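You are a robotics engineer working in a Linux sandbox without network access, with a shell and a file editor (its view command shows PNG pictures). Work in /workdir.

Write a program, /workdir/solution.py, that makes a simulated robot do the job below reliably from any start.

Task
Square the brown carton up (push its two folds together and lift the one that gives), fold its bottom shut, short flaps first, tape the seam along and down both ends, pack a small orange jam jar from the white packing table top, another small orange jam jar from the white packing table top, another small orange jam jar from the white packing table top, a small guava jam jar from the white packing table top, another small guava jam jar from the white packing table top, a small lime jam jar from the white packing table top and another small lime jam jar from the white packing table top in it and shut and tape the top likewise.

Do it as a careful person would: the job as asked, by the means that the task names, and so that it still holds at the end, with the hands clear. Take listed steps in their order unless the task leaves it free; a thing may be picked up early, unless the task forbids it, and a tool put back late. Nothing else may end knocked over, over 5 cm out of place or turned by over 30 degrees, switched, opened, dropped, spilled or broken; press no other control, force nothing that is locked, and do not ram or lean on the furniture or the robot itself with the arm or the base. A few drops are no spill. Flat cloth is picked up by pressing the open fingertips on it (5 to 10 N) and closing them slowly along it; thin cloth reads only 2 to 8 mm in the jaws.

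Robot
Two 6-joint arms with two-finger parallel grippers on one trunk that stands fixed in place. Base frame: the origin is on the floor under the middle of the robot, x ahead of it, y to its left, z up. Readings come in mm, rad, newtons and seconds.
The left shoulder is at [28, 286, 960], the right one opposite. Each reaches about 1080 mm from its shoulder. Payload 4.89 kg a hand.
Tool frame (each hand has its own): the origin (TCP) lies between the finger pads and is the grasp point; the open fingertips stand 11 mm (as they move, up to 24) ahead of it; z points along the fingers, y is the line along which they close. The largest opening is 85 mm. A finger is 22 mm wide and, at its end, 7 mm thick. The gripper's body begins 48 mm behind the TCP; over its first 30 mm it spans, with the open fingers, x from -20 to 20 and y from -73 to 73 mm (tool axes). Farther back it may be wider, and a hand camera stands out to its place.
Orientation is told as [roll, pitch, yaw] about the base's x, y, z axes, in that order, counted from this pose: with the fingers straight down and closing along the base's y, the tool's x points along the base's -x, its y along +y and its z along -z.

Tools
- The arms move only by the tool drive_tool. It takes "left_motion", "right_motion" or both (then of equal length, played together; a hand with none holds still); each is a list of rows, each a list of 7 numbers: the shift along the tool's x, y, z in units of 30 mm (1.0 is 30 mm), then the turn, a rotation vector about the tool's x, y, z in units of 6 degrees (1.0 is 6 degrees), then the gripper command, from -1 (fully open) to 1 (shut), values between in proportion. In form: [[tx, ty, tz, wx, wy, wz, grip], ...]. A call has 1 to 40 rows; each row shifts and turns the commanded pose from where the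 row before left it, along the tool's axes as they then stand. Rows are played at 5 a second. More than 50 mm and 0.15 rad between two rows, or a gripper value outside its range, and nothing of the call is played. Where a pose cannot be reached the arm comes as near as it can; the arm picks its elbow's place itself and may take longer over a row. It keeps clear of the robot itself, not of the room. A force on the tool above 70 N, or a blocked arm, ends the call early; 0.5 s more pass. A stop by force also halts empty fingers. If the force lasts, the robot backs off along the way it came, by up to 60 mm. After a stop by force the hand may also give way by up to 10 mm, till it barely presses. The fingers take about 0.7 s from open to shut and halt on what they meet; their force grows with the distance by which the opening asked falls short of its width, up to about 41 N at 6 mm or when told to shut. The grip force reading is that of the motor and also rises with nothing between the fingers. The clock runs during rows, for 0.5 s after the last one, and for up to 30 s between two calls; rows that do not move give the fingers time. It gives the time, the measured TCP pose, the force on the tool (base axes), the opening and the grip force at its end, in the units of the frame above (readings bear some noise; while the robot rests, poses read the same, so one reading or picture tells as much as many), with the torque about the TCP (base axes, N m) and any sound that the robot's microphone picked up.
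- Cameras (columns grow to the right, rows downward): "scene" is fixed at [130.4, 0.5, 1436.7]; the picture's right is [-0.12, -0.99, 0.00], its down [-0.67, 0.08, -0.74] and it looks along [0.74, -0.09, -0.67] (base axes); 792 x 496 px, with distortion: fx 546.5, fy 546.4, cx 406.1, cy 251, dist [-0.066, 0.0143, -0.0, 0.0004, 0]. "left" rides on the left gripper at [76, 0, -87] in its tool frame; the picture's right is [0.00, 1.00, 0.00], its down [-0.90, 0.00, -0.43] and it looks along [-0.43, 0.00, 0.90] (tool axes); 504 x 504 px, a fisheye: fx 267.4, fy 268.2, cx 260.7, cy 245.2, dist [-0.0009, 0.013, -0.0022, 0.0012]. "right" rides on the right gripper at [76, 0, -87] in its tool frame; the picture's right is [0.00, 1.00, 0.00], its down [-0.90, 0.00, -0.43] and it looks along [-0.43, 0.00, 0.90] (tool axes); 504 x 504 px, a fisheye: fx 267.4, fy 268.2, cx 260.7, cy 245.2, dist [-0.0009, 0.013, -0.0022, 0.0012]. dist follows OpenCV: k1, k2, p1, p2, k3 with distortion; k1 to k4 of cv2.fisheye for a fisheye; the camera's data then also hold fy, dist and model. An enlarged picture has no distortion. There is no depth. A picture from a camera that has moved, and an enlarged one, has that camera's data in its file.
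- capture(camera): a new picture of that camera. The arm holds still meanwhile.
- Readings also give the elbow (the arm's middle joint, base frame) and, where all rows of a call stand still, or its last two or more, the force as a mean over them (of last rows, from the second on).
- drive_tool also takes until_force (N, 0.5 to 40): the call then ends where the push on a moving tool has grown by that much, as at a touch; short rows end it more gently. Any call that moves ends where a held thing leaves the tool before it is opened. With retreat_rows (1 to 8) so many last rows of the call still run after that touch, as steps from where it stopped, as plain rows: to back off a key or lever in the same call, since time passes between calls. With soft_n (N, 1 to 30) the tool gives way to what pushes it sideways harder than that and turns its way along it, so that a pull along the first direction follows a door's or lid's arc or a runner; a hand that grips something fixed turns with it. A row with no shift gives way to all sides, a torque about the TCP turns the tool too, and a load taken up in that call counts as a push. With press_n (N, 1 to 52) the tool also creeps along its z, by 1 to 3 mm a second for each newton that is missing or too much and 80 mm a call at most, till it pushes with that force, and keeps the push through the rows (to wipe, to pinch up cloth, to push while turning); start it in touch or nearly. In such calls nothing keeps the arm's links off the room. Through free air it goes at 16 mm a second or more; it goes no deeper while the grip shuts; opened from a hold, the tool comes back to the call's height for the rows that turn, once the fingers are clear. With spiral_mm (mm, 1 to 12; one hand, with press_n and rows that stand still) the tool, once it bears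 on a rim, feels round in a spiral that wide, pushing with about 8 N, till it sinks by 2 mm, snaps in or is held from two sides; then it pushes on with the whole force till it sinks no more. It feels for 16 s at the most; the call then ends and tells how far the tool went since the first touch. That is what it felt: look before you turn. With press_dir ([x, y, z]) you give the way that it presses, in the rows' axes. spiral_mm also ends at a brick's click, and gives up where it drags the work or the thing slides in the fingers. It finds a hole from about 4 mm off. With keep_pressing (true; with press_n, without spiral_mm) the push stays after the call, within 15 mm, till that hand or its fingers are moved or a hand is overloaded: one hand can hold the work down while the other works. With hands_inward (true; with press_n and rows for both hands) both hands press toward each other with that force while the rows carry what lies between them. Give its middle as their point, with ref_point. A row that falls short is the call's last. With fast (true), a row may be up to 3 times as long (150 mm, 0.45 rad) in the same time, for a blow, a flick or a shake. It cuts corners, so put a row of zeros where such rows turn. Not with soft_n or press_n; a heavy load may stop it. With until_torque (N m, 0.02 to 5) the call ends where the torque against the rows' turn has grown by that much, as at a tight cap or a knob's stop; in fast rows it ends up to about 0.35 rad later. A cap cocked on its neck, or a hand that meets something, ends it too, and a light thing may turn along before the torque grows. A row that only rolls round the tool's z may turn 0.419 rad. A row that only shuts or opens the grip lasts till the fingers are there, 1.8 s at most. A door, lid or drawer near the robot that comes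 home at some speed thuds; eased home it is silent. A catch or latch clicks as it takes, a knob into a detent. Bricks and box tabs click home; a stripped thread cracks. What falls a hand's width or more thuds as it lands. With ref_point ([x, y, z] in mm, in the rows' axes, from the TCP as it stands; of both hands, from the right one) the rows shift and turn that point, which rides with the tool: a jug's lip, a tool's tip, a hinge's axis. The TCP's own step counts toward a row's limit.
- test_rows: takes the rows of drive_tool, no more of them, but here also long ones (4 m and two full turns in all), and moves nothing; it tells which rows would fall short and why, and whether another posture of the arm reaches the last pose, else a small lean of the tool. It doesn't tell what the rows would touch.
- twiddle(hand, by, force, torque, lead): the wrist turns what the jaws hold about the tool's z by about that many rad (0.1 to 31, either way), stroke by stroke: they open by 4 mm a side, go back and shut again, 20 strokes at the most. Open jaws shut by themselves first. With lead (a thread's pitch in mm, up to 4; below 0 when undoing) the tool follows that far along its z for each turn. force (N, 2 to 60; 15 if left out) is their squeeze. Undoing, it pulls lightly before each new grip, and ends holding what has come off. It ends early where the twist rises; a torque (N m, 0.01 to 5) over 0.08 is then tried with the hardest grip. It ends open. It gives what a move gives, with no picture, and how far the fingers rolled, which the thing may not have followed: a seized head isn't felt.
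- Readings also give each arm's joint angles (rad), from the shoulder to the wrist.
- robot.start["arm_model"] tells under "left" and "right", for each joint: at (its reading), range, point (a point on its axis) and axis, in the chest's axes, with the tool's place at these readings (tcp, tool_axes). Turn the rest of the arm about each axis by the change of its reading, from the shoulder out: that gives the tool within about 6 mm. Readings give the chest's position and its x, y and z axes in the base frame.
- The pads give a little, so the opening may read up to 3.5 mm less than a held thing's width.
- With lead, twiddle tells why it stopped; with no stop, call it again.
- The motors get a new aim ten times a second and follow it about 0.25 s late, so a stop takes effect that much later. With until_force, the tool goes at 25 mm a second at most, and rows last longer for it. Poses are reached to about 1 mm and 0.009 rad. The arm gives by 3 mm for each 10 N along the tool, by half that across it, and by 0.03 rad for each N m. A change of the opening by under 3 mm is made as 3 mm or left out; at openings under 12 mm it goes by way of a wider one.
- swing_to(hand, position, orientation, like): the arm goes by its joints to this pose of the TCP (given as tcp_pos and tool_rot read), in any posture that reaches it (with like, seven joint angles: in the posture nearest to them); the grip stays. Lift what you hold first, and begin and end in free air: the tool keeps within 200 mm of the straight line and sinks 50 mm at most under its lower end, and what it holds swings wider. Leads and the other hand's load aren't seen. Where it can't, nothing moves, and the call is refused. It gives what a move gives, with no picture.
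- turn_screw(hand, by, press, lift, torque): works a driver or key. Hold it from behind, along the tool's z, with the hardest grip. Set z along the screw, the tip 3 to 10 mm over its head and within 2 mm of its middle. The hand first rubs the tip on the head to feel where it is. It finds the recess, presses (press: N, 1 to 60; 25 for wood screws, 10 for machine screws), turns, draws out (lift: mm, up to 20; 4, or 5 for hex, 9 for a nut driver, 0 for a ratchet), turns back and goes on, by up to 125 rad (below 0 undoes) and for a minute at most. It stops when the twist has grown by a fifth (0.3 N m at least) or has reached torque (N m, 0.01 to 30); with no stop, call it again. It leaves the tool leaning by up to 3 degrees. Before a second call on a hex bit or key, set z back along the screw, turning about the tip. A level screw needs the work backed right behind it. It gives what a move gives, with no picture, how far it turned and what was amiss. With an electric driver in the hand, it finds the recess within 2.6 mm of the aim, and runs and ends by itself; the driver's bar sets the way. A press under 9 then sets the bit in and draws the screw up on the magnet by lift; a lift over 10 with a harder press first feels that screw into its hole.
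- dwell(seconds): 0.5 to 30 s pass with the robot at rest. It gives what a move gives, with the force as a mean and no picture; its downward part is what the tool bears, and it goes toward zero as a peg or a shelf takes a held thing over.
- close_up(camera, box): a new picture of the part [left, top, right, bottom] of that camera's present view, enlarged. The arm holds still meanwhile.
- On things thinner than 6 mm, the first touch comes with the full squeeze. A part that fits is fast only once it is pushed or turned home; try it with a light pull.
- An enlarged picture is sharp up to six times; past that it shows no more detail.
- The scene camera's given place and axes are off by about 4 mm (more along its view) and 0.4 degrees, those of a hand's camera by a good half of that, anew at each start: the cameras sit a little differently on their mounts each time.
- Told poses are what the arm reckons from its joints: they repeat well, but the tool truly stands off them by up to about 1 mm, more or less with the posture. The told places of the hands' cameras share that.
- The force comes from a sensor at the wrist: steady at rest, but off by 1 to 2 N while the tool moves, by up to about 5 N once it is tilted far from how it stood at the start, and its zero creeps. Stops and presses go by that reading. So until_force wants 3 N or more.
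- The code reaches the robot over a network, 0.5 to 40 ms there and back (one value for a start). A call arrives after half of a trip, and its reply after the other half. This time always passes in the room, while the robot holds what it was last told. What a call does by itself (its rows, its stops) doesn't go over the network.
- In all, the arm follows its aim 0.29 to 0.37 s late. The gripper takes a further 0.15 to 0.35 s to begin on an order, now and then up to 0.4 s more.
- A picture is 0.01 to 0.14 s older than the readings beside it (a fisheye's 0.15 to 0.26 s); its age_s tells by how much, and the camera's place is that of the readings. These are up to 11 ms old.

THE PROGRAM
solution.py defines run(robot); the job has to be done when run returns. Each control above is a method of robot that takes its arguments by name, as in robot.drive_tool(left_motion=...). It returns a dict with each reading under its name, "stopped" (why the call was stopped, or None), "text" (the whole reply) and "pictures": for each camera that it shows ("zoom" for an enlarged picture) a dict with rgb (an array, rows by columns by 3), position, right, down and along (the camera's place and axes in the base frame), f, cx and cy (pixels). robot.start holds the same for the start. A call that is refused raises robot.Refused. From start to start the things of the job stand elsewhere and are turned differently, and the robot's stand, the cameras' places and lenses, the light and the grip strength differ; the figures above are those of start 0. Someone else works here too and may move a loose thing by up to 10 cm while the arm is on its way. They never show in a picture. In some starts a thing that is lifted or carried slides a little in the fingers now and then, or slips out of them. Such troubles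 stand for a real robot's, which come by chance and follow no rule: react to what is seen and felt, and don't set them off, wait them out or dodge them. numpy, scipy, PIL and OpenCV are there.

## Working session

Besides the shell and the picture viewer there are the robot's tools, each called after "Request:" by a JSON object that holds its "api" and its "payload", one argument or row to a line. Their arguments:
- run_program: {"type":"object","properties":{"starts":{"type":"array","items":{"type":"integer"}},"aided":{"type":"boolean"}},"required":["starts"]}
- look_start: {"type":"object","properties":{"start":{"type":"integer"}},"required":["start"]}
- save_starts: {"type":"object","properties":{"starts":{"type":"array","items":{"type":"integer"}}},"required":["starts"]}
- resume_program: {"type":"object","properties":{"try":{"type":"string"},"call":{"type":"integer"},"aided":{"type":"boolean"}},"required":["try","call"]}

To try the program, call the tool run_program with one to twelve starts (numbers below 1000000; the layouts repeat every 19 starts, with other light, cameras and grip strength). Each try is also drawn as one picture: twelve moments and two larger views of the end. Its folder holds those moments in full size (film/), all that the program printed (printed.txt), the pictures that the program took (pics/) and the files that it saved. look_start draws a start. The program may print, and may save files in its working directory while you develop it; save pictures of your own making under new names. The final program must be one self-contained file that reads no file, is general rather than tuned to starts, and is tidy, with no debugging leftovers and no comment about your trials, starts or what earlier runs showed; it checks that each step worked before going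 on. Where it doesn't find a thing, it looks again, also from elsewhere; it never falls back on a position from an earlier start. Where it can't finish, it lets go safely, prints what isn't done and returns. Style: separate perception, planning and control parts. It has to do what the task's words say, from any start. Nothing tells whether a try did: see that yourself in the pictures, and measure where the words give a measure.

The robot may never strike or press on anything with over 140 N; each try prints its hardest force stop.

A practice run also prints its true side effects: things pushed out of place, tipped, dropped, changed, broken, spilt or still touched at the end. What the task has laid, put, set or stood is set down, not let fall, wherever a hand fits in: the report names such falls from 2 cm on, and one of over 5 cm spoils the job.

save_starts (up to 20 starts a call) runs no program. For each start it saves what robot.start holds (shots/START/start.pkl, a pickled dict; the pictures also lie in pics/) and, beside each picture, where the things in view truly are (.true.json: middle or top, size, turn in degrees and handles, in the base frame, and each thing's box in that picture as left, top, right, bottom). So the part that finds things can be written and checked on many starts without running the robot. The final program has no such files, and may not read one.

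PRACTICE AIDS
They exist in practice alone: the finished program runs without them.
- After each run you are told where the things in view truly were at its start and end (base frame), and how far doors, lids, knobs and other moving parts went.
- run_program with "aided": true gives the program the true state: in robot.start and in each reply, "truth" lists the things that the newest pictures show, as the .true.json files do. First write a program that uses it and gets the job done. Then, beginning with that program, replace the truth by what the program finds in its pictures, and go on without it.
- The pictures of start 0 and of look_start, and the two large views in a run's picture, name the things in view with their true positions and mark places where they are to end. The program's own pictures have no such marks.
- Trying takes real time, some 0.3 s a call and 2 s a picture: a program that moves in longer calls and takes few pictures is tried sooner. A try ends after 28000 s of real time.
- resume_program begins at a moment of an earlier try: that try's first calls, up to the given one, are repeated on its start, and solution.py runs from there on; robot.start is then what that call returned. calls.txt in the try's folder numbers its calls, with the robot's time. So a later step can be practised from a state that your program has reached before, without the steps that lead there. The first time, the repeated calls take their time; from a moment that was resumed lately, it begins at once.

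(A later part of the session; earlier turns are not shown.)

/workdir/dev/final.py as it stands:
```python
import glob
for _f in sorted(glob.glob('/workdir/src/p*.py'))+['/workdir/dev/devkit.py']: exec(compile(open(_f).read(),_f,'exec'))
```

```bash
cd /workdir; cat src/p4_plans.py
```

```text
# ----------------------------------------------------------------------------
# Planning: the motions of each step, each in several variants
# ----------------------------------------------------------------------------

def raised(poses, height):
    return {h: shift(z=height) @ M for h, M in poses.items()}


def together(waypoints):
    return {h: [w[h] for w in waypoints] for h in waypoints[0]}


def slide_plans(flat, goal):
    """Both hands press on the flat carton and slide it; flat lies under its lower long wall."""
    for y, right, spins in itertools.product((0, -30, 35, 75), (170, 120), ((0, 0), (0, 180), (180, 180))):
        def at(frame, z):
            return {h: frame @ pose((x, y, z + top + tip_length(60)), DOWN @ rz(spin))
                    for h, x, top, spin in zip(HANDS, (-55, right), (9, 12), spins)}

        plan = Plan(dict.fromkeys(HANDS, 60), ('table', 'carton')).add('start', at(flat, 90))
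        plan.add('lower', at(flat, 8)).add('press', at(flat, -3), speed=25, rest=1)
        plan.add('slide', at(goal, -3), speed=60, spin=15)
        yield plan.add('leave', at(goal, 70))


OVERBEND, STANDING_CORNER = 141.0, 89.0
FOLD_FINGERS = np.array([(x, y, 45) for x in (-LONG / 2 - 27, LONG / 2 + WIDE + 27) for y in (-32, -16, 0, 16, 32)])


def square_shift(corner):
    """How far the carton is slid to the right while it opens, so that the left hand has room."""
    return np.interp(corner, [25, 80], [0, 115])


def fold_tips(flat, corner, slope, push, spins):
    """Fingertip edges on both folds, with the carton's corner at this angle and its lower wall at this slope."""
    along, normal = vec(cos(corner - slope), 0, sin(corner - slope)), vec(-sin(corner - slope), 0, cos(corner - slope))
    foot = vec(LONG / 2 + square_shift(corner), 0, CARD + np.interp(slope, [0, 10], [0, 3]))
    lean = np.interp(corner, [35, 95], [0, 30])
    left = foot + LONG * vec(-cos(slope), 0, sin(slope)) + CARD * normal + lean / 3 * along
    left[2] = max(left[2] - np.interp(corner, [35, 60], [5.5, 0]), 1.5 + 2 * FINGER * sin(lean))
    right = foot + WIDE * along - CARD * normal
    right[2] = max(1.5, right[2] - np.interp(corner, [15, 60], [6, 16]))
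    right[0] += 16 * np.tan(np.radians(max(corner - slope - 90, 0))) - push
    return {'left': flat @ pose(left, ry(-lean)) @ pose((-FINGER, 0, tip_length(30)), DOWN @ rz(spins[0])),
            'right': flat @ pose(right) @ pose((FINGER, 0, tip_length(30)), DOWN @ rz(spins[1]))}


def square_plan(place, corner, spins, slack=0.0):
    """Push the folds together, lift the right one, and bend on past square so that the carton stays open."""
    def at(corner, slope=0):
        push = np.interp(corner, [2, 8, 16, 30, 50], [slack + 25, slack + 22, slack + 8, slack, 0])
        return fold_tips(flat, corner, slope, push, spins)

    def moved(poses, left, right):
        return {h: pose(flat[:3, :3] @ d) @ poses[h] for h, d in zip(HANDS, (left, right))}

    first = 2 if corner < 12 else corner
    flat = place @ shift(-square_shift(first))
    on = fold_tips(flat, first, 0, 0, spins)
    beside = moved(on, (-5, 0, 0), (5, 0, 0))
    slopes = np.linspace(0, OVERBEND - 95, 8)
    plan = Plan(dict.fromkeys(HANDS, 30), ('table', 'carton'), spins=spins, on=on['right'], end=flat @ shift(square_shift(90)))
    plan.add('start', raised(beside, 80)).add('lower', raised(beside, 60)).add('lower', raised(beside, 3), guard=8)
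    plan.add('beside', beside, speed=25).add('beside', {'left': on['left']}, speed=25)
    if first == 2:
        plan.add('touch', {'right': fold_tips(flat, 2, 0, 18, spins)['right']}, speed=12, until_force=6)
        plan.add('push', {'right': at(2)['right']}, speed=25)
        plan.add('push', together([at(c) for c in (5, 8, 12, 16)]), speed=60, rest=2)
    plan.add('open', together([at(c) for c in range(20, 96, 5) if c > first]), speed=60, rest=1)
    plan.add('bend', together([at(95 + s, s) for s in slopes[1:]]), speed=60, rest=8)
    plan.add('bend', together([at(95 + s, s) for s in slopes[-2::-1]]), speed=60)
    clear = moved(at(95), (-20, 0, 10), (40, 0, 0))
    plan.add('leave', clear, speed=40)
    return plan.add('leave', moved(clear, (-25, 0, 60), (0, 0, 50)))


def square_plans(place, corner=2):
    return (square_plan(place, corner, (0, s)) for s in (0, 180))


def stand_way(lying, place):
    """The poses that the carton's middle passes as it is stood on its top flaps."""
    way = [blend(lying, place @ pose((0, 0, FLAP_END), rx(-90)), s) for s in np.linspace(0, 1, 10)]
    for M in way:
        M[2, 3] = np.abs(M[2, :3]) @ (OUTSIDE[0], FLAP_END, OUTSIDE[1]) + 10
    return way


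def stand_plans(lying, place, corner=85.0):
    """The left hand pinches the left bottom flap and stands the carton on its top flaps."""
    way = stand_way(lying, place)
    way = [M @ pose((-FLAPS['near'][1], 0, 0), ry(90 - c)) for M, c in zip(way, np.linspace(corner, STANDING_CORNER, len(way)))]
    for pitch, side in itertools.product((55, 40, 28), (-1, 1)):
        grip = aim_tool((0, -92, -15), (0, sin(pitch), -cos(pitch)), (0, -side, 0))
        first, last = shift(z=lying[2, 3] - way[0][2, 3]) @ way[0] @ grip, shift(z=-10) @ way[-1] @ grip
        plan = Plan({'left': 50}, ('carton',)).add('start', {'left': first @ shift(z=-120)})
        plan.add('reach', {'left': first @ shift(z=-60)}).add('reach', {'left': first}, guard=8)
        plan.add('turn', {'left': [M @ grip for M in way]}, speed=100, spin=35)
        plan.add('set', {'left': last}, speed=20, until_force=6)
        yield plan.add('leave', {'left': last @ shift(z=-80)})


def flap_tip(frame, angle, radius, lean, clear=0.0, side=0.0, gap=0.0, spin=0, pad=False):
    """Tool pose that holds a flap at this angle from outside; frame is its hinge and the hand leans outward.

    The push comes from the edge of the fingertips or, with pad, from the pad of the outer finger."""
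    half = 3.5 if pad else FINGER
    along, normal = vec(sin(angle), 0, cos(angle)), vec(-cos(angle), 0, sin(angle))
    across, finger = vec(cos(lean), 0, sin(lean)), vec(-sin(lean), 0, cos(lean))
    if angle + lean >= 0:
        tip = radius * along + (CARD / 2 + clear + half * abs(normal @ across)) * normal
    else:
        tip = 72 * along - (72 - radius) * finger - (CARD / 2 + clear + half) * across
    tip = tip + (0, side, 0) + (gap / 2 + half) * pad * across
    return frame @ pose(tip, ry(-lean)) @ pose((0, 0, tip_length(gap)), DOWN @ rz(spin))


def sweep(opened, last):
    """The angles that a flap passes from where it stands."""
    first = -opened - 12 if opened else 0
    return np.linspace(first, last, int((last - first) / 10) + 2)


def short_flap_plans(top, opened):
    """Both hands fold the short flaps; the right one, wide open, then holds them both down."""
    for right_lean, (turned, left_lean), (mine, other, side, spin) in itertools.product(
            (25, 5), ((0, 15), (180, 15), (0, 0), (180, 0)), (('near', 'far', -20, -90), ('far', 'near', 20, 90))):
        def right(angle, lean=None, clear=0):
            lean = np.interp(angle, [10, 60], [right_lean, 25]) if lean is None else lean
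            radius = np.interp(angle, [50, 90], [55, 60.5])
            return flap_tip(hinge(top, mine), angle, radius, lean, clear, side, 85, spin, pad=True)

        def left(angle, clear=0):
            radius, lean = np.interp(angle, [40, 90], [53, 47]), np.interp(angle, [0, 90], [left_lean, 40])
            return flap_tip(hinge(top, other), angle, radius, lean, clear, spin=turned)

        angles = sweep(opened, 100)
        clear = 8 if opened else 22
        outside = {'left': left(angles[0], clear), 'right': right(angles[0], clear=clear)}
        plan = Plan({'left': 0, 'right': 85}, ('carton', 'hand'))
        plan.add('start', {h: M @ shift(z=-65) for h, M in outside.items()}).add('lower', outside, guard=8)
        plan.add('fold', {'left': [left(a) for a in angles], 'right': [right(a) for a in angles]}, speed=50, rest=1)
        plan.add('bridge', {'right': [right(97, a) for a in (15, 7, 0)] + [shift(z=-8) @ right(97, 0)]}, speed=50, rest=1)
        plan.add('leave', {'left': [left(70), left(70) @ shift(z=-70)]}, speed=120)
        yield plan.add('release', {'right': shift(z=90) @ right(97, 0)}, speed=120)


def long_flap_plan(hand, top, opened, radii, leans, **tool):
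    angles = sweep(opened, 90)

    def at(angle, clear=0):
        radius = np.interp(angle, [-20, 0, 30, 90], [55 if opened else radii[0], *radii])
        return flap_tip(hinge(top, hand), angle, radius, np.interp(angle, [0, 90], leans), clear, **tool)

    outside = at(angles[0], 8 if opened else 22)
    plan = Plan({hand: tool.get('gap', 0)}, ('carton', 'hand')).add('start', {hand: outside @ shift(z=-65)})
    plan.add('lower', {hand: outside}, guard=8)
    return plan.add('fold', {hand: [at(a) for a in angles]}, speed=40, rest=1), at(90)


def left_flap_plans(top, opened):
    """The left hand folds the left long flap, from its middle, and stays on it until it is relieved."""
    for leans in ((20, 45), (12, 41), (5, 37)):
        plan, shut = long_flap_plan('left', top, opened, (67, 59, 42), leans)
        plan.add('press', {'left': shift(z=-8) @ shut}, speed=30, rest=1)
        yield plan.add('leave', {'left': [shift(z=10) @ shut, shift(z=20) @ shut @ shift(z=-70)]}, speed=100)


def two_tips(top, first, second, lean):
    """Tool pose with the fingertips' lower corners at two points, leaning to the right of their line."""
    first, second = vec(*first), vec(*second)
    along = unit(second - first)
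    aside = unit(np.cross(along, UP))
    up = np.cross(aside, along)
    z, x = -(cos(lean) * up + sin(lean) * aside), cos(lean) * aside - sin(lean) * up
    gap = np.linalg.norm(second - first) - 7
    return top @ aim_tool((first + second) / 2 - FINGER * x - tip_length(gap) * z, z, x)


def right_flap_plans(top, opened):
    """The right hand folds the right long flap and holds both long flaps, with a fingertip on each.

    Once the tape has joined them, it goes aside to the right flap's edge, out of the gun's way."""
    surface = LID - HINGE
    for leans, aside in (((15, 45), 50), ((5, 25), 40), ((-8, 10), 33)):
        def across(first, second, y=14, away=0, x=42):
            return {'right': two_tips(top, (x, y - away, surface + first), (x + 50, -14 - away, surface + second), 45)}

        def edge(z, away=0):
            return {'right': two_tips(top, (-28, -56 - away, surface + z), (28, -56 - away, surface + z), aside)}

        plan, shut = long_flap_plan('right', top, opened, (67, 62, 57), leans, side=-50, gap=50)
        plan.add('hold', together([across(7, 0, -12, x=25), across(7, 0), across(-5, -5)]), speed=40, spin=20, rest=2)
        plan.add('aside', across(6, 6), speed=40).add('aside', together([across(10, 10, away=65), edge(12, 8)]), speed=100)
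        plan.add('aside', together([edge(4), edge(-5)]), speed=30, rest=1)
        yield plan.add('leave', {'right': [edge(12)['right'], edge(20)['right'] @ shift(z=-70)]}, speed=80)


def seam_point(s):
    """The roller's middle and the carton's normal, s mm along the seam from the near wall's upper edge."""
    edge, rim = vec(-LONG / 2 - CARD, -CARD / 2), vec(-LONG / 2, LID - HINGE)
    marks = np.cumsum([ROLLER_RADIUS * np.radians(25), np.linalg.norm(rim - edge), ROLLER_RADIUS * np.radians(65)])
    angle = np.interp(s, [0, *marks], [0, 25, 25, 90])
    normal = vec(-cos(angle), sin(angle))
    point = edge + (rim - edge) * np.interp(s, marks[:2], [0, 1]) + (max(s - marks[2], 0), min(s, 0))
    return point + ROLLER_RADIUS * normal, normal


SEAM_TOP = 27.1                       # where the flat part of the seam begins


def roller_give(tilt, normal):
    """How far the roller yields for each newton that pushes it along normal; most of it is a turn of the wrist."""
    soft, normal = vec(cos(tilt + 10), sin(tilt + 10)), vec(*normal)
    return 0.3 * normal + 1.6 * soft * (soft @ normal)


def gun_pose(top, grip, centre, tilt, normal=(0, 0), push=0.0):
    """Tool pose that pushes the roller at centre (x, z) against normal; the gun's nose leads by tilt."""
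    x, z = vec(*centre) - push * roller_give(tilt, normal)
    R = ry(-tilt) @ np.c_[[0, 0, -1], [-1, 0, 0], [0, 1, 0]]
    return top @ pose(vec(x, 0, z) - R @ GUN_ROLLER, R) @ grip


ROLLER_PUSHES = {'on': (0, (-1, 0), 5.0), 'top': (-33, (0, 1), 7.0), 'round': (-48, (1, 0), 5.5)}   # tilt, normal, newtons
CUT_TILTS = (-44, -40, -36, -32)


def tape_plan(top, grip):
    """The left hand rolls the tape up the near wall, along the seam and down the far wall, and cuts it."""
    first, flat, last = (push for _, _, push in ROLLER_PUSHES.values())

    def along(s, push=None):
        centre, normal = seam_point(s)
        push = np.interp(s, [10, 28], [first, flat]) if push is None else push
        return gun_pose(top, grip, centre, np.interp(s, [-25, 10, 40, 150, 240], [0, -25, -35, -35, -42]), normal, push)

    def wall(z, push=last, tilt=-48):
        return gun_pose(top, grip, (LONG / 2 + CARD + ROLLER_RADIUS, z), tilt, (1, 0), push)

    plan = Plan({'left': 22}, ('carton', 'hand'), {'left': carried(grip, GUN_PARTS)})
    plan.add('start', {'left': pose(top[:3, :3] @ (15, 45, 75)) @ along(-33, -6)})
    plan.add('back', {'left': pose(top[:3, :3] @ (-8, 0, 55)) @ along(-33, -6)}, speed=100, rest=2)
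    plan.add('near', {'left': along(-33, -6)}, rest=2).add('on', {'left': along(-33)}, speed=20, rest=2)
    plan.add('up', {'left': [along(s) for s in (-26, -20, -14, -8, *np.arange(-4, 29, 2.5))]}, speed=35, spin=15)
    plan.add('top', {'left': along(34)}, speed=20, spin=15, rest=2).add('join', {'left': along(48)}, speed=20, rest=1)
    plan.add('along', {'left': [along(s) for s in np.linspace(60, SEAM_TOP + LONG, 8)]}, speed=40, spin=15, rest=1)
    plan.add('over', {'left': [gun_pose(top, grip, c, -42) for c in ((123, 24), (132, 12))] + [wall(-8, -5, -44)]}, speed=40, rest=2)
    plan.add('round', {'left': wall(-8)}, speed=20, rest=2).add('down', {'left': wall(-52)}, speed=22, rest=1)
    for tilt in CUT_TILTS:
        plan.add(f'cut {tilt}', {'left': wall(-52, tilt=tilt)}, speed=40, spin=15, rest=1)
    away = pose(top[:3, :3] @ (22, 0, 0)) @ wall(-52, tilt=-38)
    return plan.add('leave', {'left': away}, speed=30).add('leave', {'left': shift(z=90) @ away}, speed=100)


def drooped(grip, angle):
    """The grip on the gun after its nose has sunk in the jaws."""
    return pose(grip[:3, 3], ry(-angle) @ grip[:3, :3])


def tape_plans(top, grip):
    """The strip as it is laid with this grip, and as it is if the gun sinks in the jaws."""
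    return [tape_plan(top, drooped(grip, angle)) for angle in (0, 7)]


def gun_plan(gun, grip):
    """Straight down onto the gun's handle, and up with it; the same way puts it back."""
    at = gun @ grip
    plan = Plan({'left': 55}, ('gun',)).add('start', {'left': at @ shift(z=-90)})
    plan.add('reach', {'left': at @ shift(z=-50)}).add('reach', {'left': at}, until_force=8)
    return plan.add('lift', {'left': shift(z=110) @ at}, speed=100)


class Carry:
    """One lift of the carton whose bottom is shut; start and goal lie on the table under its middle.

    It is tipped from one pitch to another: 0 is bottom up, a quarter turn either way is on end, a half turn is upright."""

    def __init__(self, start, goal, pitches):
        self.start, self.goal, self.pitches = start, goal, pitches

    def middle(self, s, clear=0.0):
        """The frame of the carton's middle, not tipped, and its pitch, at this share of the way."""
        pitch = np.interp(s, [0, 1], self.pitches)
        return blend(self.start, self.goal, s) @ shift(z=clear - (BOX_OUTLINE @ ry(pitch)[2]).min()), pitch

    def swept(self):
        middles = [self.middle(s, 12) for s in np.linspace(0.1, 1, 7)]
        return np.vstack([apply(M @ turn(ry(pitch)), BOX_OUTLINE) for M, pitch in middles])

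    def plans(self, hand):
        """One hand's part: the carton is held by its long walls, between the fingertips of both hands."""
        normal = vec(0, 1 if hand == 'left' else -1, 0)
        first, last, way = self.middle(0), self.middle(1), [self.middle(s, 12) for s in np.linspace(0, 1, 10)]
        for (lean, spin), offset in itertools.product(((50, 0), (35, 180), (65, 0), (50, 180), (65, 180), (80, 0)),
                                                      (0, -15, 15, -30, 30, -45, 45)):
            z, x = -(sin(lean) * normal + cos(lean) * UP), sin(lean) * UP - cos(lean) * normal
            tool = aim_tool(OUTSIDE[1] * normal - FINGER * x - tip_length(50) * z, z, x) @ turn(rz(spin))

            def at(middle, push, clear=0):
                frame, pitch = middle
                return {hand: frame @ pose(clear * UP - push * normal, ry(offset + pitch - np.mean(self.pitches))) @ tool}

            plan = Plan({hand: 50}, ('carton',)).add('start', at(first, -45, 50))
            plan.add('reach', at(first, -14), speed=120).add('squeeze', at(first, 2), speed=20, rest=2)
            plan.add('carry', together([at(middle, 2) for middle in way]), speed=80, spin=25)
            plan.add('set', at(last, 2), speed=20, rest=1).add('leave', at(last, -20), speed=40)
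            yield plan.add('leave', at(last, -45, 50))


SPREAD, SPREAD_REST = 100.0, 52.0     # how far the top flaps are bent outward, and about where they then stay
SPREAD_PAIRS = (('near', 'far'), ('left', 'right'))


def spread_plans(top, pair):
    """Both hands bend two facing flaps outward, so that the hand has room inside the carton."""
    for flaps, leans, spins in itertools.product((pair, pair[::-1]), ((20, 20), (5, 25), (25, 5)),
                                                 itertools.product((0, 180), repeat=2)):
        def at(angle, clear=0):
            tips = {}
            for h, flap, lean, spin in zip(HANDS, flaps, leans, spins):
                along, normal = vec(-sin(angle), 0, cos(angle)), vec(cos(angle), 0, sin(angle))
                corner = 42 * along + (CARD / 2 + clear) * normal
                tips[h] = hinge(top, flap) @ pose(corner, ry(-lean)) @ pose((FINGER, 0, tip_length(0)), DOWN @ rz(spin))
            return tips

        plan = Plan(dict.fromkeys(HANDS, 0), ('carton',)).add('start', raised(at(0, 22), 55)).add('lower', at(0, 22), guard=8)
        plan.add('bend', together([at(a) for a in np.linspace(0, SPREAD, 10)]), speed=50, rest=8)
        yield plan.add('leave', together([at(70), at(45), raised(at(35), 55)]), speed=80)


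JAR_GRIP = JAR_HEIGHT + 4             # height of the grasp point over a jar's foot
JAR_UPRIGHT = pose((0, 0, JAR_GRIP), DOWN)
JAR_LEANS = (0, 15, -15, 30, -30, 45, -45)
RIGHTING, RELAYING = (45, 55, 35), (90, 70, 110, 130)     # leans on a lying jar: it can then be stood up, or only laid elsewhere


def pick_plan(foot, grip, backward=False):
    """The right hand takes the jar whose foot has this frame, and lifts it straight up or backward, from under a flap."""
    at = foot @ grip
    plan = Plan({'right': 64}, ('table',), {'right': jar_parts(grip)} if backward else {}, grip=grip, backward=backward)
    plan.add('start', {'right': at @ shift(z=-70)})
    plan.add('reach', {'right': at @ shift(z=-32)}, speed=100).add('reach', {'right': at}, until_force=10)
    way = [shift(z=12) @ at, shift(z=25) @ at @ shift(z=-85)] if backward else [shift(z=75) @ at]
    return plan.add('lift', {'right': way}, speed=100)


def pick_plans(place, leans, first=0, backward=False):
    """Take a standing jar by its lid and shoulder; the hand leans about its closing line, which is turned from first."""
    for lean, angle in itertools.product(leans, sorted(range(-180, 180, 15), key=abs)):
        depth = np.interp(abs(lean), [0, 40], [0, 16])
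        yield pick_plan(shift(*place), pose((0, 0, JAR_GRIP - depth), rz(first + angle) @ ry(lean) @ DOWN), backward)


def lying_pick_plans(foot, leans):
    """Take a lying jar by its sides; the hand leans so far from the jar's axis, beyond its lid."""
    for lean, spin in itertools.product(leans, (0, 180)):
        yield pick_plan(foot, pose((-6, 0, 28), ry(-lean) @ DOWN @ rz(spin)))


def jar_parts(grip):
    return carried(grip, [((0, 0, 21), (0, 0, 31), 24)])


def put_plans(feet, grip, height, touch):
    """Lower the held jar from this height until its foot has one of these frames."""
    for foot in feet:
        at = foot @ grip
        plan = Plan({'right': 49}, touch, {'right': jar_parts(grip)}, at=at, foot=foot).add('start', {'right': shift(z=height) @ at})
        plan.add('lower', {'right': shift(z=min(height, 90)) @ at}, speed=100)
        plan.add('set', {'right': shift(z=-8) @ at}, until_force=4)
        yield plan.add('leave', {'right': [at @ shift(z=-30), shift(z=height - 30) @ at @ shift(z=-30)]}, speed=100)


def pack_plans(top, slot, grip=JAR_UPRIGHT):
    """Lower an upright jar into its place in the open carton."""
    x, y, angle = slot
    floor = -2 * HINGE + CARD / 2 - CARD * (abs(x) < LONG / 2 - 70)
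    inward = -np.sign(y if angle == 0 else x) or 1
    first = -90 * inward if angle == 0 else 90 + 90 * inward
    return put_plans([top @ pose((x, y, floor), rz(a)) for a in (first, first + 180)], grip, 165, ('carton', 'table'))


def look_plans(hand, target, source, now, distance):
    """Poses from which the hand's camera sees target, about from the direction of source; the nearest to now first."""
    toward = np.degrees(np.arctan2(source[1] - target[1], source[0] - target[0])) + (-15 if hand == 'left' else 15)
    found = []
    for rise, aside, roll, farther in itertools.product((60, 72, 50, 85), (0, 25, -25, 50, -50), range(0, 360, 45), (0, 70)):
        back = rz(toward + aside) @ vec(cos(rise), 0, sin(rise))
        tool = aim_tool(target + (distance + farther) * back, -back, UP) @ pose(R=rz(roll)) @ shift(*-CAMERA_AT)
        turned = np.degrees(np.linalg.norm(rotvec(now[:3, :3].T @ tool[:3, :3])))
        found.append((abs(rise - 60) + abs(aside) / 2 + farther / 4 + turned / 5, tool))
    return [Plan({hand: 85}).add('start', {hand: tool}) for _, tool in sorted(found, key=lambda f: f[0])]


def feel_plans(hand):
    """Touch the table lightly with the fingertips, wherever it is free."""
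    for v, u, spin in itertools.product((50, 120, 200, 280), range(60, 701, 40), range(0, 360, 45)):
        tip = pose((u, v, tip_length(30)), rz(spin) @ DOWN)
        plan = Plan({hand: 30}, ('table',)).add('start', {hand: shift(z=90) @ tip})
        plan.add('lower', {hand: shift(z=25) @ tip}, speed=100)
        plan.add('touch', {hand: shift(z=-25) @ tip}, speed=15, until_force=4)
        yield plan.add('leave', {hand: shift(z=90) @ tip}, speed=100)
```

```bash
cd /workdir; cp -r src src_ctx11; ./go 99; cat solution.py
```

```text
import sys; sys.path.insert(0,'/workdir/dev')
from final import *
def run(robot): DevJob(robot).go(99)
```

Request:
{"api": "run_program", "payload": {
  "starts": [8,13,16,18,0,1],
  "aided": true
}}

```text
start 8: the program ran to its end; ended at 814 s after 420 calls; force stops 0; side effects: none; picture: runs/052_start8/film.png
truly, at the start (base frame, mm): brown carton middle [390.0, -235.0, 742.0], turned -90.0 degrees; small orange jam jar middle [278.0, -543.0, 766.0], turned -101.0 degrees; brown carton inside top [353.0, -235.0, 813.0], turned -90.0 degrees; small orange jam jar middle [317.0, -618.0, 766.0], turned -90.0 degrees; small orange jam jar middle [356.0, -543.0, 766.0], turned -79.0 degrees; small guava jam jar middle [434.0, -543.0, 766.0], turned -90.0 degrees; small guava jam jar middle [395.0, -618.0, 766.0], turned -101.0 degrees; small lime jam jar middle [512.0, -543.0, 766.0], turned -101.0 degrees; small lime jam jar middle [473.0, -618.0, 766.0], turned -79.0 degrees; ice pop mould middle [400.0, -905.0, 942.0], turned -88.0 degrees; ice pop mould middle [400.0, -837.0, 942.0], turned -93.0 degrees; red tape gun middle [414.0, -33.0, 769.0], turned 5.0 degrees; ice pop mould middle [400.0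, -769.0, 942.0], turned -86.0 degrees; brown carton left top flap middle [465.0, -200.0, 748.0], turned to 0.0 degrees (shut 90.0, open 0.0); ice pop mould middle [485.0, -871.0, 942.0], turned -83.0 degrees; ice pop stand middle [440.0, -1075.0, 921.0], turned -90.0 degrees
truly, at the end (base frame, mm): brown carton middle [485.0, -273.0, 785.0], turned -145.0 degrees; brown carton back top flap middle [423.0, -184.0, 828.0], turned to 90.3 degrees (shut 90.0, open 0.0); brown carton right top flap middle [386.0, -256.0, 824.0], turned to 90.0 degrees (shut 90.0, open 0.0); brown carton back wall middle [402.0, -155.0, 785.0], turned to 89.9 degrees (shut 90.0, open 0.0); brown carton front top flap middle [465.0, -244.0, 828.0], turned to 90.3 degrees (shut 90.0, open 0.0); brown carton right wall middle [357.0, -276.0, 785.0], turned to 90.1 degrees (shut 90.0, open 0.0); brown carton left top flap middle [502.0, -173.0, 824.0], turned to 90.0 degrees (shut 90.0, open 0.0); red tape gun middle [419.0, -32.0, 769.0], turned 4.0 degrees; brown carton left wall middle [531.0, -152.0, 785.0], turned to 90.1 degrees (shut 90.0, open 0.0); carton leaflet middle [699.0, -315.0, 873.0], turned -90.0 degrees
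truly, parts that move: brown carton left top flap turns from 90 (shut) to 0 (open) degrees: 0 at the start, -97.3 to 101.9 on the way, 90 at the end; brown carton back top flap turns from 90 (shut) to 0 (open) degrees: 0 at the start, -96.3 to 91.1 on the way, 90.3 at the end; brown carton back wall turns from 90 (shut) to 0 (open) degrees: 178 at the start, 45 to 178 on the way, 89.9 at the end; brown carton right wall turns from 90 (shut) to 0 (open) degrees: 2 at the start, 2 to 90.5 on the way, 90.1 at the end; brown carton right bottom flap turns from 90 (shut) to 0 (open) degrees: -0 at the start, -0 to 102.7 on the way, 89.8 at the end; brown carton back bottom flap turns from 90 (shut) to 0 (open) degrees: 0 at the start, 0 to 91.2 on the way, 90 at the end; brown carton front top flap turns from 90 (shut) to 0 (open) degrees: 0 at the start, -97.4 to 90.3 on the way, 90.3 at the end; brown carton left bottom flap turns from 90 (shut) to 0 (open) degrees: 0 at the start, -1.1 to 103.4 on the way, 89.7 at the end

start 13: the program ran to its end; ended at 835 s after 445 calls; force stops 0; side effects: none; picture: runs/052_start13/film.png
truly, at the start (base frame, mm): brown carton middle [390.0, -285.0, 742.0], turned -90.0 degrees; small orange jam jar middle [278.0, -593.0, 766.0], turned -101.0 degrees; brown carton inside top [353.0, -285.0, 813.0], turned -90.0 degrees; small orange jam jar middle [317.0, -668.0, 766.0], turned -90.0 degrees; small orange jam jar middle [356.0, -593.0, 766.0], turned -79.0 degrees; small guava jam jar middle [395.0, -668.0, 766.0], turned -101.0 degrees; small guava jam jar middle [434.0, -593.0, 766.0], turned -90.0 degrees; small lime jam jar middle [512.0, -593.0, 766.0], turned -101.0 degrees; small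 lime jam jar middle [473.0, -668.0, 766.0], turned -79.0 degrees; ice pop mould middle [400.0, -955.0, 942.0], turned -88.0 degrees; ice pop mould middle [400.0, -887.0, 942.0], turned -93.0 degrees; ice pop mould middle [400.0, -819.0, 942.0], turned -86.0 degrees; ice pop mould middle [485.0, -921.0, 942.0], turned -83.0 degrees; ice pop mould middle [485.0, -853.0, 942.0], turned -96.0 degrees; red tape gun middle [414.0, -83.0, 769.0], turned 5.0 degrees; ice pop stand middle [440.0, -1125.0, 921.0], turned -90.0 degrees
truly, at the end (base frame, mm): brown carton middle [498.0, -311.0, 785.0], turned -143.0 degrees; brown carton back top flap middle [434.0, -224.0, 828.0], turned to 90.3 degrees (shut 90.0, open 0.0); brown carton right top flap middle [399.0, -296.0, 824.0], turned to 90.0 degrees (shut 90.0, open 0.0); brown carton back wall middle [412.0, -195.0, 785.0], turned to 89.5 degrees (shut 90.0, open 0.0); brown carton front top flap middle [476.0, -282.0, 828.0], turned to 90.3 degrees (shut 90.0, open 0.0); brown carton left top flap middle [512.0, -210.0, 824.0], turned to 90.0 degrees (shut 90.0, open 0.0); brown carton right wall middle [370.0, -317.0, 785.0], turned to 90.5 degrees (shut 90.0, open 0.0); red tape gun middle [418.0, -81.0, 769.0], turned 5.0 degrees; brown carton left wall middle [540.0, -188.0, 785.0], turned to 90.5 degrees (shut 90.0, open 0.0); carton leaflet middle [699.0, -365.0, 873.0], turned -90.0 degrees
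truly, parts that move: brown carton back top flap turns from 90 (shut) to 0 (open) degrees: 0 at the start, -95.5 to 91.1 on the way, 90.3 at the end; brown carton back wall turns from 90 (shut) to 0 (open) degrees: 178 at the start, 45 to 178 on the way, 89.5 at the end; brown carton right wall turns from 90 (shut) to 0 (open) degrees: 2 at the start, 2 to 90.6 on the way, 90.5 at the end; brown carton front top flap turns from 90 (shut) to 0 (open) degrees: 0 at the start, -96.7 to 90.3 on the way, 90.3 at the end; brown carton back bottom flap turns from 90 (shut) to 0 (open) degrees: 0 at the start, 0 to 91.1 on the way, 90 at the end; brown carton right bottom flap turns from 90 (shut) to 0 (open) degrees: -0 at the start, -0 to 101.6 on the way, 89.7 at the end; brown carton left top flap turns from 90 (shut) to 0 (open) degrees: 0 at the start, -98.2 to 102.8 on the way, 90 at the end; brown carton left bottom flap turns from 90 (shut) to 0 (open) degrees: 0 at the start, -0.8 to 102.8 on the way, 89.7 at the end

start 16: the program ran to its end; ended at 835 s after 441 calls; force stops 0; side effects: none; picture: runs/052_start16/film.png
truly, at the start (base frame, mm): brown carton middle [462.0, -244.0, 742.0], turned -99.0 degrees; small orange jam jar middle [406.0, -520.0, 766.0], turned -75.0 degrees; brown carton inside top [426.0, -238.0, 813.0], turned -99.0 degrees; small orange jam jar middle [322.0, -505.0, 766.0], turned -94.0 degrees; small orange jam jar middle [324.0, -619.0, 766.0], turned -74.0 degrees; small guava jam jar middle [491.0, -521.0, 766.0], turned -81.0 degrees; small guava jam jar middle [408.0, -627.0, 766.0], turned -122.0 degrees; small lime jam jar middle [521.0, -614.0, 766.0], turned -78.0 degrees; small lime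 jam jar middle [557.0, -542.0, 766.0], turned -95.0 degrees; ice pop mould middle [450.0, -769.0, 942.0], turned -86.0 degrees; red tape gun middle [478.0, -30.0, 769.0], turned 6.0 degrees; ice pop mould middle [535.0, -803.0, 942.0], turned -96.0 degrees; ice pop mould middle [450.0, -837.0, 942.0], turned -93.0 degrees; brown carton left top flap middle [542.0, -221.0, 748.0], turned to 0.0 degrees (shut 90.0, open 0.0); brown carton left wall middle [468.0, -209.0, 748.0], turned to 2.0 degrees (shut 90.0, open 0.0); brown carton front top flap middle [540.0, -256.0, 742.0], turned to 0.0 degrees (shut 90.0, open 0.0)
truly, at the end (base frame, mm): brown carton middle [477.0, -273.0, 785.0], turned -144.0 degrees; brown carton back top flap middle [415.0, -184.0, 828.0], turned to 90.3 degrees (shut 90.0, open 0.0); brown carton right top flap middle [378.0, -256.0, 824.0], turned to 90.0 degrees (shut 90.0, open 0.0); brown carton back wall middle [394.0, -156.0, 785.0], turned to 89.4 degrees (shut 90.0, open 0.0); brown carton front top flap middle [456.0, -244.0, 828.0], turned to 90.2 degrees (shut 90.0, open 0.0); brown carton right wall middle [349.0, -277.0, 785.0], turned to 90.6 degrees (shut 90.0, open 0.0); brown carton left top flap middle [493.0, -172.0, 824.0], turned to 90.0 degrees (shut 90.0, open 0.0); brown carton left wall middle [522.0, -152.0, 785.0], turned to 90.6 degrees (shut 90.0, open 0.0); red tape gun middle [484.0, -29.0, 769.0], turned 6.0 degrees; carton leaflet middle [705.0, -365.0, 873.0], turned -89.0 degrees
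truly, parts that move: brown carton left top flap turns from 90 (shut) to 0 (open) degrees: 0 at the start, -97.6 to 103.8 on the way, 90 at the end; brown carton left wall turns from 90 (shut) to 0 (open) degrees: 2 at the start, 2 to 135 on the way, 90.6 at the end; brown carton front top flap turns from 90 (shut) to 0 (open) degrees: 0 at the start, -97.1 to 90.2 on the way, 90.2 at the end; brown carton back top flap turns from 90 (shut) to 0 (open) degrees: 0 at the start, -96.1 to 91.1 on the way, 90.3 at the end; brown carton right top flap turns from 90 (shut) to 0 (open) degrees: -0 at the start, -97.6 to 104.1 on the way, 90 at the end; brown carton back wall turns from 90 (shut) to 0 (open) degrees: 178 at the start, 45 to 178 on the way, 89.4 at the end; brown carton right wall turns from 90 (shut) to 0 (open) degrees: 2 at the start, 2 to 135 on the way, 90.6 at the end; brown carton back bottom flap turns from 90 (shut) to 0 (open) degrees: 0 at the start, 0 to 91.1 on the way, 90 at the end

start 18: the program ran to its end; ended at 845 s after 440 calls; force stops 0; side effects: none; picture: runs/052_start18/film.png
truly, at the start (base frame, mm): brown carton middle [388.0, -249.0, 742.0], turned -116.0 degrees; small orange jam jar middle [276.0, -532.0, 766.0], turned -81.0 degrees; brown carton inside top [355.0, -233.0, 813.0], turned -116.0 degrees; small orange jam jar middle [346.0, -533.0, 766.0], turned -91.0 degrees; small orange jam jar middle [284.0, -619.0, 766.0], turned -103.0 degrees; small guava jam jar middle [390.0, -612.0, 766.0], turned -122.0 degrees; small guava jam jar middle [438.0, -540.0, 766.0], turned -73.0 degrees; small lime jam jar middle [510.0, -626.0, 766.0], turned -76.0 degrees; small lime jam jar middle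 [494.0, -454.0, 766.0], turned -80.0 degrees; ice pop mould middle [400.0, -905.0, 942.0], turned -88.0 degrees; ice pop mould middle [400.0, -837.0, 942.0], turned -93.0 degrees; ice pop mould middle [400.0, -769.0, 942.0], turned -86.0 degrees; ice pop mould middle [485.0, -871.0, 942.0], turned -83.0 degrees; ice pop stand middle [440.0, -1075.0, 921.0], turned -90.0 degrees; ice pop mould middle [485.0, -803.0, 942.0], turned -96.0 degrees; red tape gun middle [404.0, -28.0, 769.0], turned 5.0 degrees
truly, at the end (base frame, mm): brown carton middle [468.0, -271.0, 785.0], turned -140.0 degrees; brown carton back top flap middle [398.0, -188.0, 828.0], turned to 90.3 degrees (shut 90.0, open 0.0); brown carton right top flap middle [367.0, -262.0, 824.0], turned to 89.9 degrees (shut 90.0, open 0.0); brown carton back wall middle [375.0, -161.0, 785.0], turned to 90.2 degrees (shut 90.0, open 0.0); brown carton front top flap middle [445.0, -243.0, 828.0], turned to 90.2 degrees (shut 90.0, open 0.0); brown carton left top flap middle [475.0, -170.0, 824.0], turned to 89.9 degrees (shut 90.0, open 0.0); brown carton right wall middle [339.0, -285.0, 785.0], turned to 89.8 degrees (shut 90.0, open 0.0); red tape gun middle [403.0, -31.0, 769.0], turned 3.0 degrees; brown carton left wall middle [503.0, -147.0, 785.0], turned to 89.8 degrees (shut 90.0, open 0.0); carton leaflet middle [677.0, -352.0, 873.0], turned -87.0 degrees
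truly, parts that move: brown carton back top flap turns from 90 (shut) to 0 (open) degrees: 0 at the start, -96.9 to 91.2 on the way, 90.3 at the end; brown carton back wall turns from 90 (shut) to 0 (open) degrees: 178 at the start, 45 to 178 on the way, 90.2 at the end; brown carton front top flap turns from 90 (shut) to 0 (open) degrees: 0 at the start, -96.9 to 90.2 on the way, 90.2 at the end; brown carton left top flap turns from 90 (shut) to 0 (open) degrees: 0 at the start, -97.2 to 104.2 on the way, 89.9 at the end; brown carton left bottom flap turns from 90 (shut) to 0 (open) degrees: 0 at the start, -0.1 to 103.2 on the way, 89.7 at the end; brown carton front bottom flap turns from 90 (shut) to 0 (open) degrees: 0 at the start, 0 to 90 on the way, 90 at the end; brown carton left wall turns from 90 (shut) to 0 (open) degrees: 2 at the start, 2 to 135 on the way, 89.8 at the end; brown carton right top flap turns from 90 (shut) to 0 (open) degrees: -0 at the start, -99.6 to 103.1 on the way, 89.9 at the end

start 0: the program ran to its end; ended at 914 s after 530 calls; force stops 0; side effects: none; picture: runs/052_start0/film.png
truly, at the start (base frame, mm): brown carton middle [684.0, 128.0, 742.0], turned -40.0 degrees; small orange jam jar middle [928.0, -201.0, 766.0], turned -45.0 degrees; brown carton inside top [660.0, 100.0, 813.0], turned -40.0 degrees; small orange jam jar middle [832.0, -143.0, 766.0], turned -57.0 degrees; small orange jam jar middle [889.0, -78.0, 766.0], turned -40.0 degrees; small guava jam jar middle [978.0, -139.0, 766.0], turned -61.0 degrees; small guava jam jar middle [930.0, -31.0, 766.0], turned -41.0 degrees; small lime jam jar middle [1035.0, -64.0, 766.0], turned -23.0 degrees; small lime jam jar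 middle [1004.0, 11.0, 766.0], turned -51.0 degrees; brown carton left bottom flap middle [609.0, 93.0, 748.0], turned to 0.0 degrees (shut 90.0, open 0.0); brown carton left wall middle [657.0, 151.0, 748.0], turned to 2.0 degrees (shut 90.0, open 0.0); brown carton front bottom flap middle [634.0, 68.0, 742.0], turned to 0.0 degrees (shut 90.0, open 0.0); red tape gun middle [563.0, 305.0, 769.0], turned 50.0 degrees; brown carton left top flap middle [705.0, 208.0, 748.0], turned to 0.0 degrees (shut 90.0, open 0.0); brown carton front top flap middle [734.0, 189.0, 742.0], turned to 0.0 degrees (shut 90.0, open 0.0); brown carton right bottom flap middle [771.0, -41.0, 744.0], turned to -0.0 degrees (shut 90.0, open 0.0)
truly, at the end (base frame, mm): brown carton middle [690.0, 34.0, 785.0], turned -139.0 degrees; brown carton right top flap middle [590.0, 43.0, 824.0], turned to 89.9 degrees (shut 90.0, open 0.0); brown carton back top flap middle [621.0, 118.0, 828.0], turned to 90.2 degrees (shut 90.0, open 0.0); brown carton front top flap middle [667.0, 61.0, 828.0], turned to 89.8 degrees (shut 90.0, open 0.0); brown carton back wall middle [598.0, 145.0, 785.0], turned to 89.4 degrees (shut 90.0, open 0.0); brown carton right wall middle [563.0, 20.0, 785.0], turned to 90.6 degrees (shut 90.0, open 0.0); brown carton left top flap middle [698.0, 136.0, 824.0], turned to 89.9 degrees (shut 90.0, open 0.0); brown carton left wall middle [725.0, 159.0, 785.0], turned to 90.6 degrees (shut 90.0, open 0.0); red tape gun middle [566.0, 311.0, 769.0], turned 51.0 degrees
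truly, parts that move: brown carton left bottom flap turns from 90 (shut) to 0 (open) degrees: 0 at the start, -1.9 to 103.8 on the way, 89.7 at the end; brown carton left wall turns from 90 (shut) to 0 (open) degrees: 2 at the start, 2 to 135 on the way, 90.6 at the end; brown carton front bottom flap turns from 90 (shut) to 0 (open) degrees: 0 at the start, 0 to 90.2 on the way, 90 at the end; brown carton left top flap turns from 90 (shut) to 0 (open) degrees: 0 at the start, -99.2 to 101.6 on the way, 89.9 at the end; brown carton front top flap turns from 90 (shut) to 0 (open) degrees: 0 at the start, -95 to 89.8 on the way, 89.8 at the end; brown carton right bottom flap turns from 90 (shut) to 0 (open) degrees: -0 at the start, -0.1 to 103.5 on the way, 89.7 at the end; brown carton back bottom flap turns from 90 (shut) to 0 (open) degrees: 0 at the start, 0 to 90.3 on the way, 90 at the end; brown carton back wall turns from 90 (shut) to 0 (open) degrees: 178 at the start, 45 to 178 on the way, 89.4 at the end

start 1: the program ran to its end; ended at 706 s after 387 calls; force stops 0; side effects: none; picture: runs/052_start1/film.png
truly, at the start (base frame, mm): small orange jam jar middle [798.0, -370.0, 766.0], turned -30.0 degrees; brown carton inside top [546.0, -93.0, 813.0], turned -48.0 degrees; small orange jam jar middle [709.0, -311.0, 766.0], turned -63.0 degrees; small orange jam jar middle [779.0, -281.0, 766.0], turned -32.0 degrees; small guava jam jar middle [841.0, -212.0, 766.0], turned -48.0 degrees; small guava jam jar middle [868.0, -296.0, 766.0], turned -60.0 degrees; small lime jam jar middle [880.0, -147.0, 766.0], turned -53.0 degrees; small lime jam jar middle [937.0, -223.0, 766.0], turned -14.0 degrees; brown carton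 left top flap middle [605.0, 9.0, 748.0], turned to 0.0 degrees (shut 90.0, open 0.0); brown carton front top flap middle [632.0, -15.0, 742.0], turned to 0.0 degrees (shut 90.0, open 0.0); brown carton left wall middle [550.0, -42.0, 748.0], turned to 2.0 degrees (shut 90.0, open 0.0); red tape gun middle [453.0, 115.0, 769.0], turned 47.0 degrees; brown carton left bottom flap middle [495.0, -92.0, 748.0], turned to 0.0 degrees (shut 90.0, open 0.0); brown carton back top flap middle [726.0, -118.0, 751.0], turned to 0.0 degrees (shut 90.0, open 0.0); brown carton front bottom flap middle [515.0, -121.0, 742.0], turned to 0.0 degrees (shut 90.0, open 0.0); carton leaflet middle [905.0, 30.0, 873.0], turned -45.0 degrees
truly, at the end (base frame, mm): brown carton middle [607.0, -122.0, 785.0], turned -131.0 degrees; brown carton right top flap middle [506.0, -129.0, 824.0], turned to 90.0 degrees (shut 90.0, open 0.0); brown carton back top flap middle [525.0, -52.0, 828.0], turned to 90.3 degrees (shut 90.0, open 0.0); brown carton right wall middle [482.0, -156.0, 785.0], turned to 90.0 degrees (shut 90.0, open 0.0); brown carton back wall middle [498.0, -28.0, 785.0], turned to 90.0 degrees (shut 90.0, open 0.0); brown carton front top flap middle [580.0, -99.0, 828.0], turned to 90.0 degrees (shut 90.0, open 0.0); brown carton left top flap middle [599.0, -21.0, 824.0], turned to 90.0 degrees (shut 90.0, open 0.0); red tape gun middle [455.0, 118.0, 769.0], turned 47.0 degrees; brown carton left wall middle [622.0, 5.0, 785.0], turned to 90.0 degrees (shut 90.0, open 0.0)
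truly, parts that move: brown carton left top flap turns from 90 (shut) to 0 (open) degrees: 0 at the start, -96.2 to 104 on the way, 90 at the end; brown carton front top flap turns from 90 (shut) to 0 (open) degrees: 0 at the start, -97.6 to 90 on the way, 90 at the end; brown carton left wall turns from 90 (shut) to 0 (open) degrees: 2 at the start, 2 to 135 on the way, 90 at the end; brown carton left bottom flap turns from 90 (shut) to 0 (open) degrees: 0 at the start, -1.1 to 105.5 on the way, 89.7 at the end; brown carton back top flap turns from 90 (shut) to 0 (open) degrees: 0 at the start, -96.1 to 91.3 on the way, 90.3 at the end; brown carton front bottom flap turns from 90 (shut) to 0 (open) degrees: 0 at the start, 0 to 90.1 on the way, 90 at the end; brown carton back bottom flap turns from 90 (shut) to 0 (open) degrees: 0 at the start, 0 to 91.3 on the way, 90 at the end; brown carton right wall turns from 90 (shut) to 0 (open) degrees: 2 at the start, 2 to 135 on the way, 90 at the end
```

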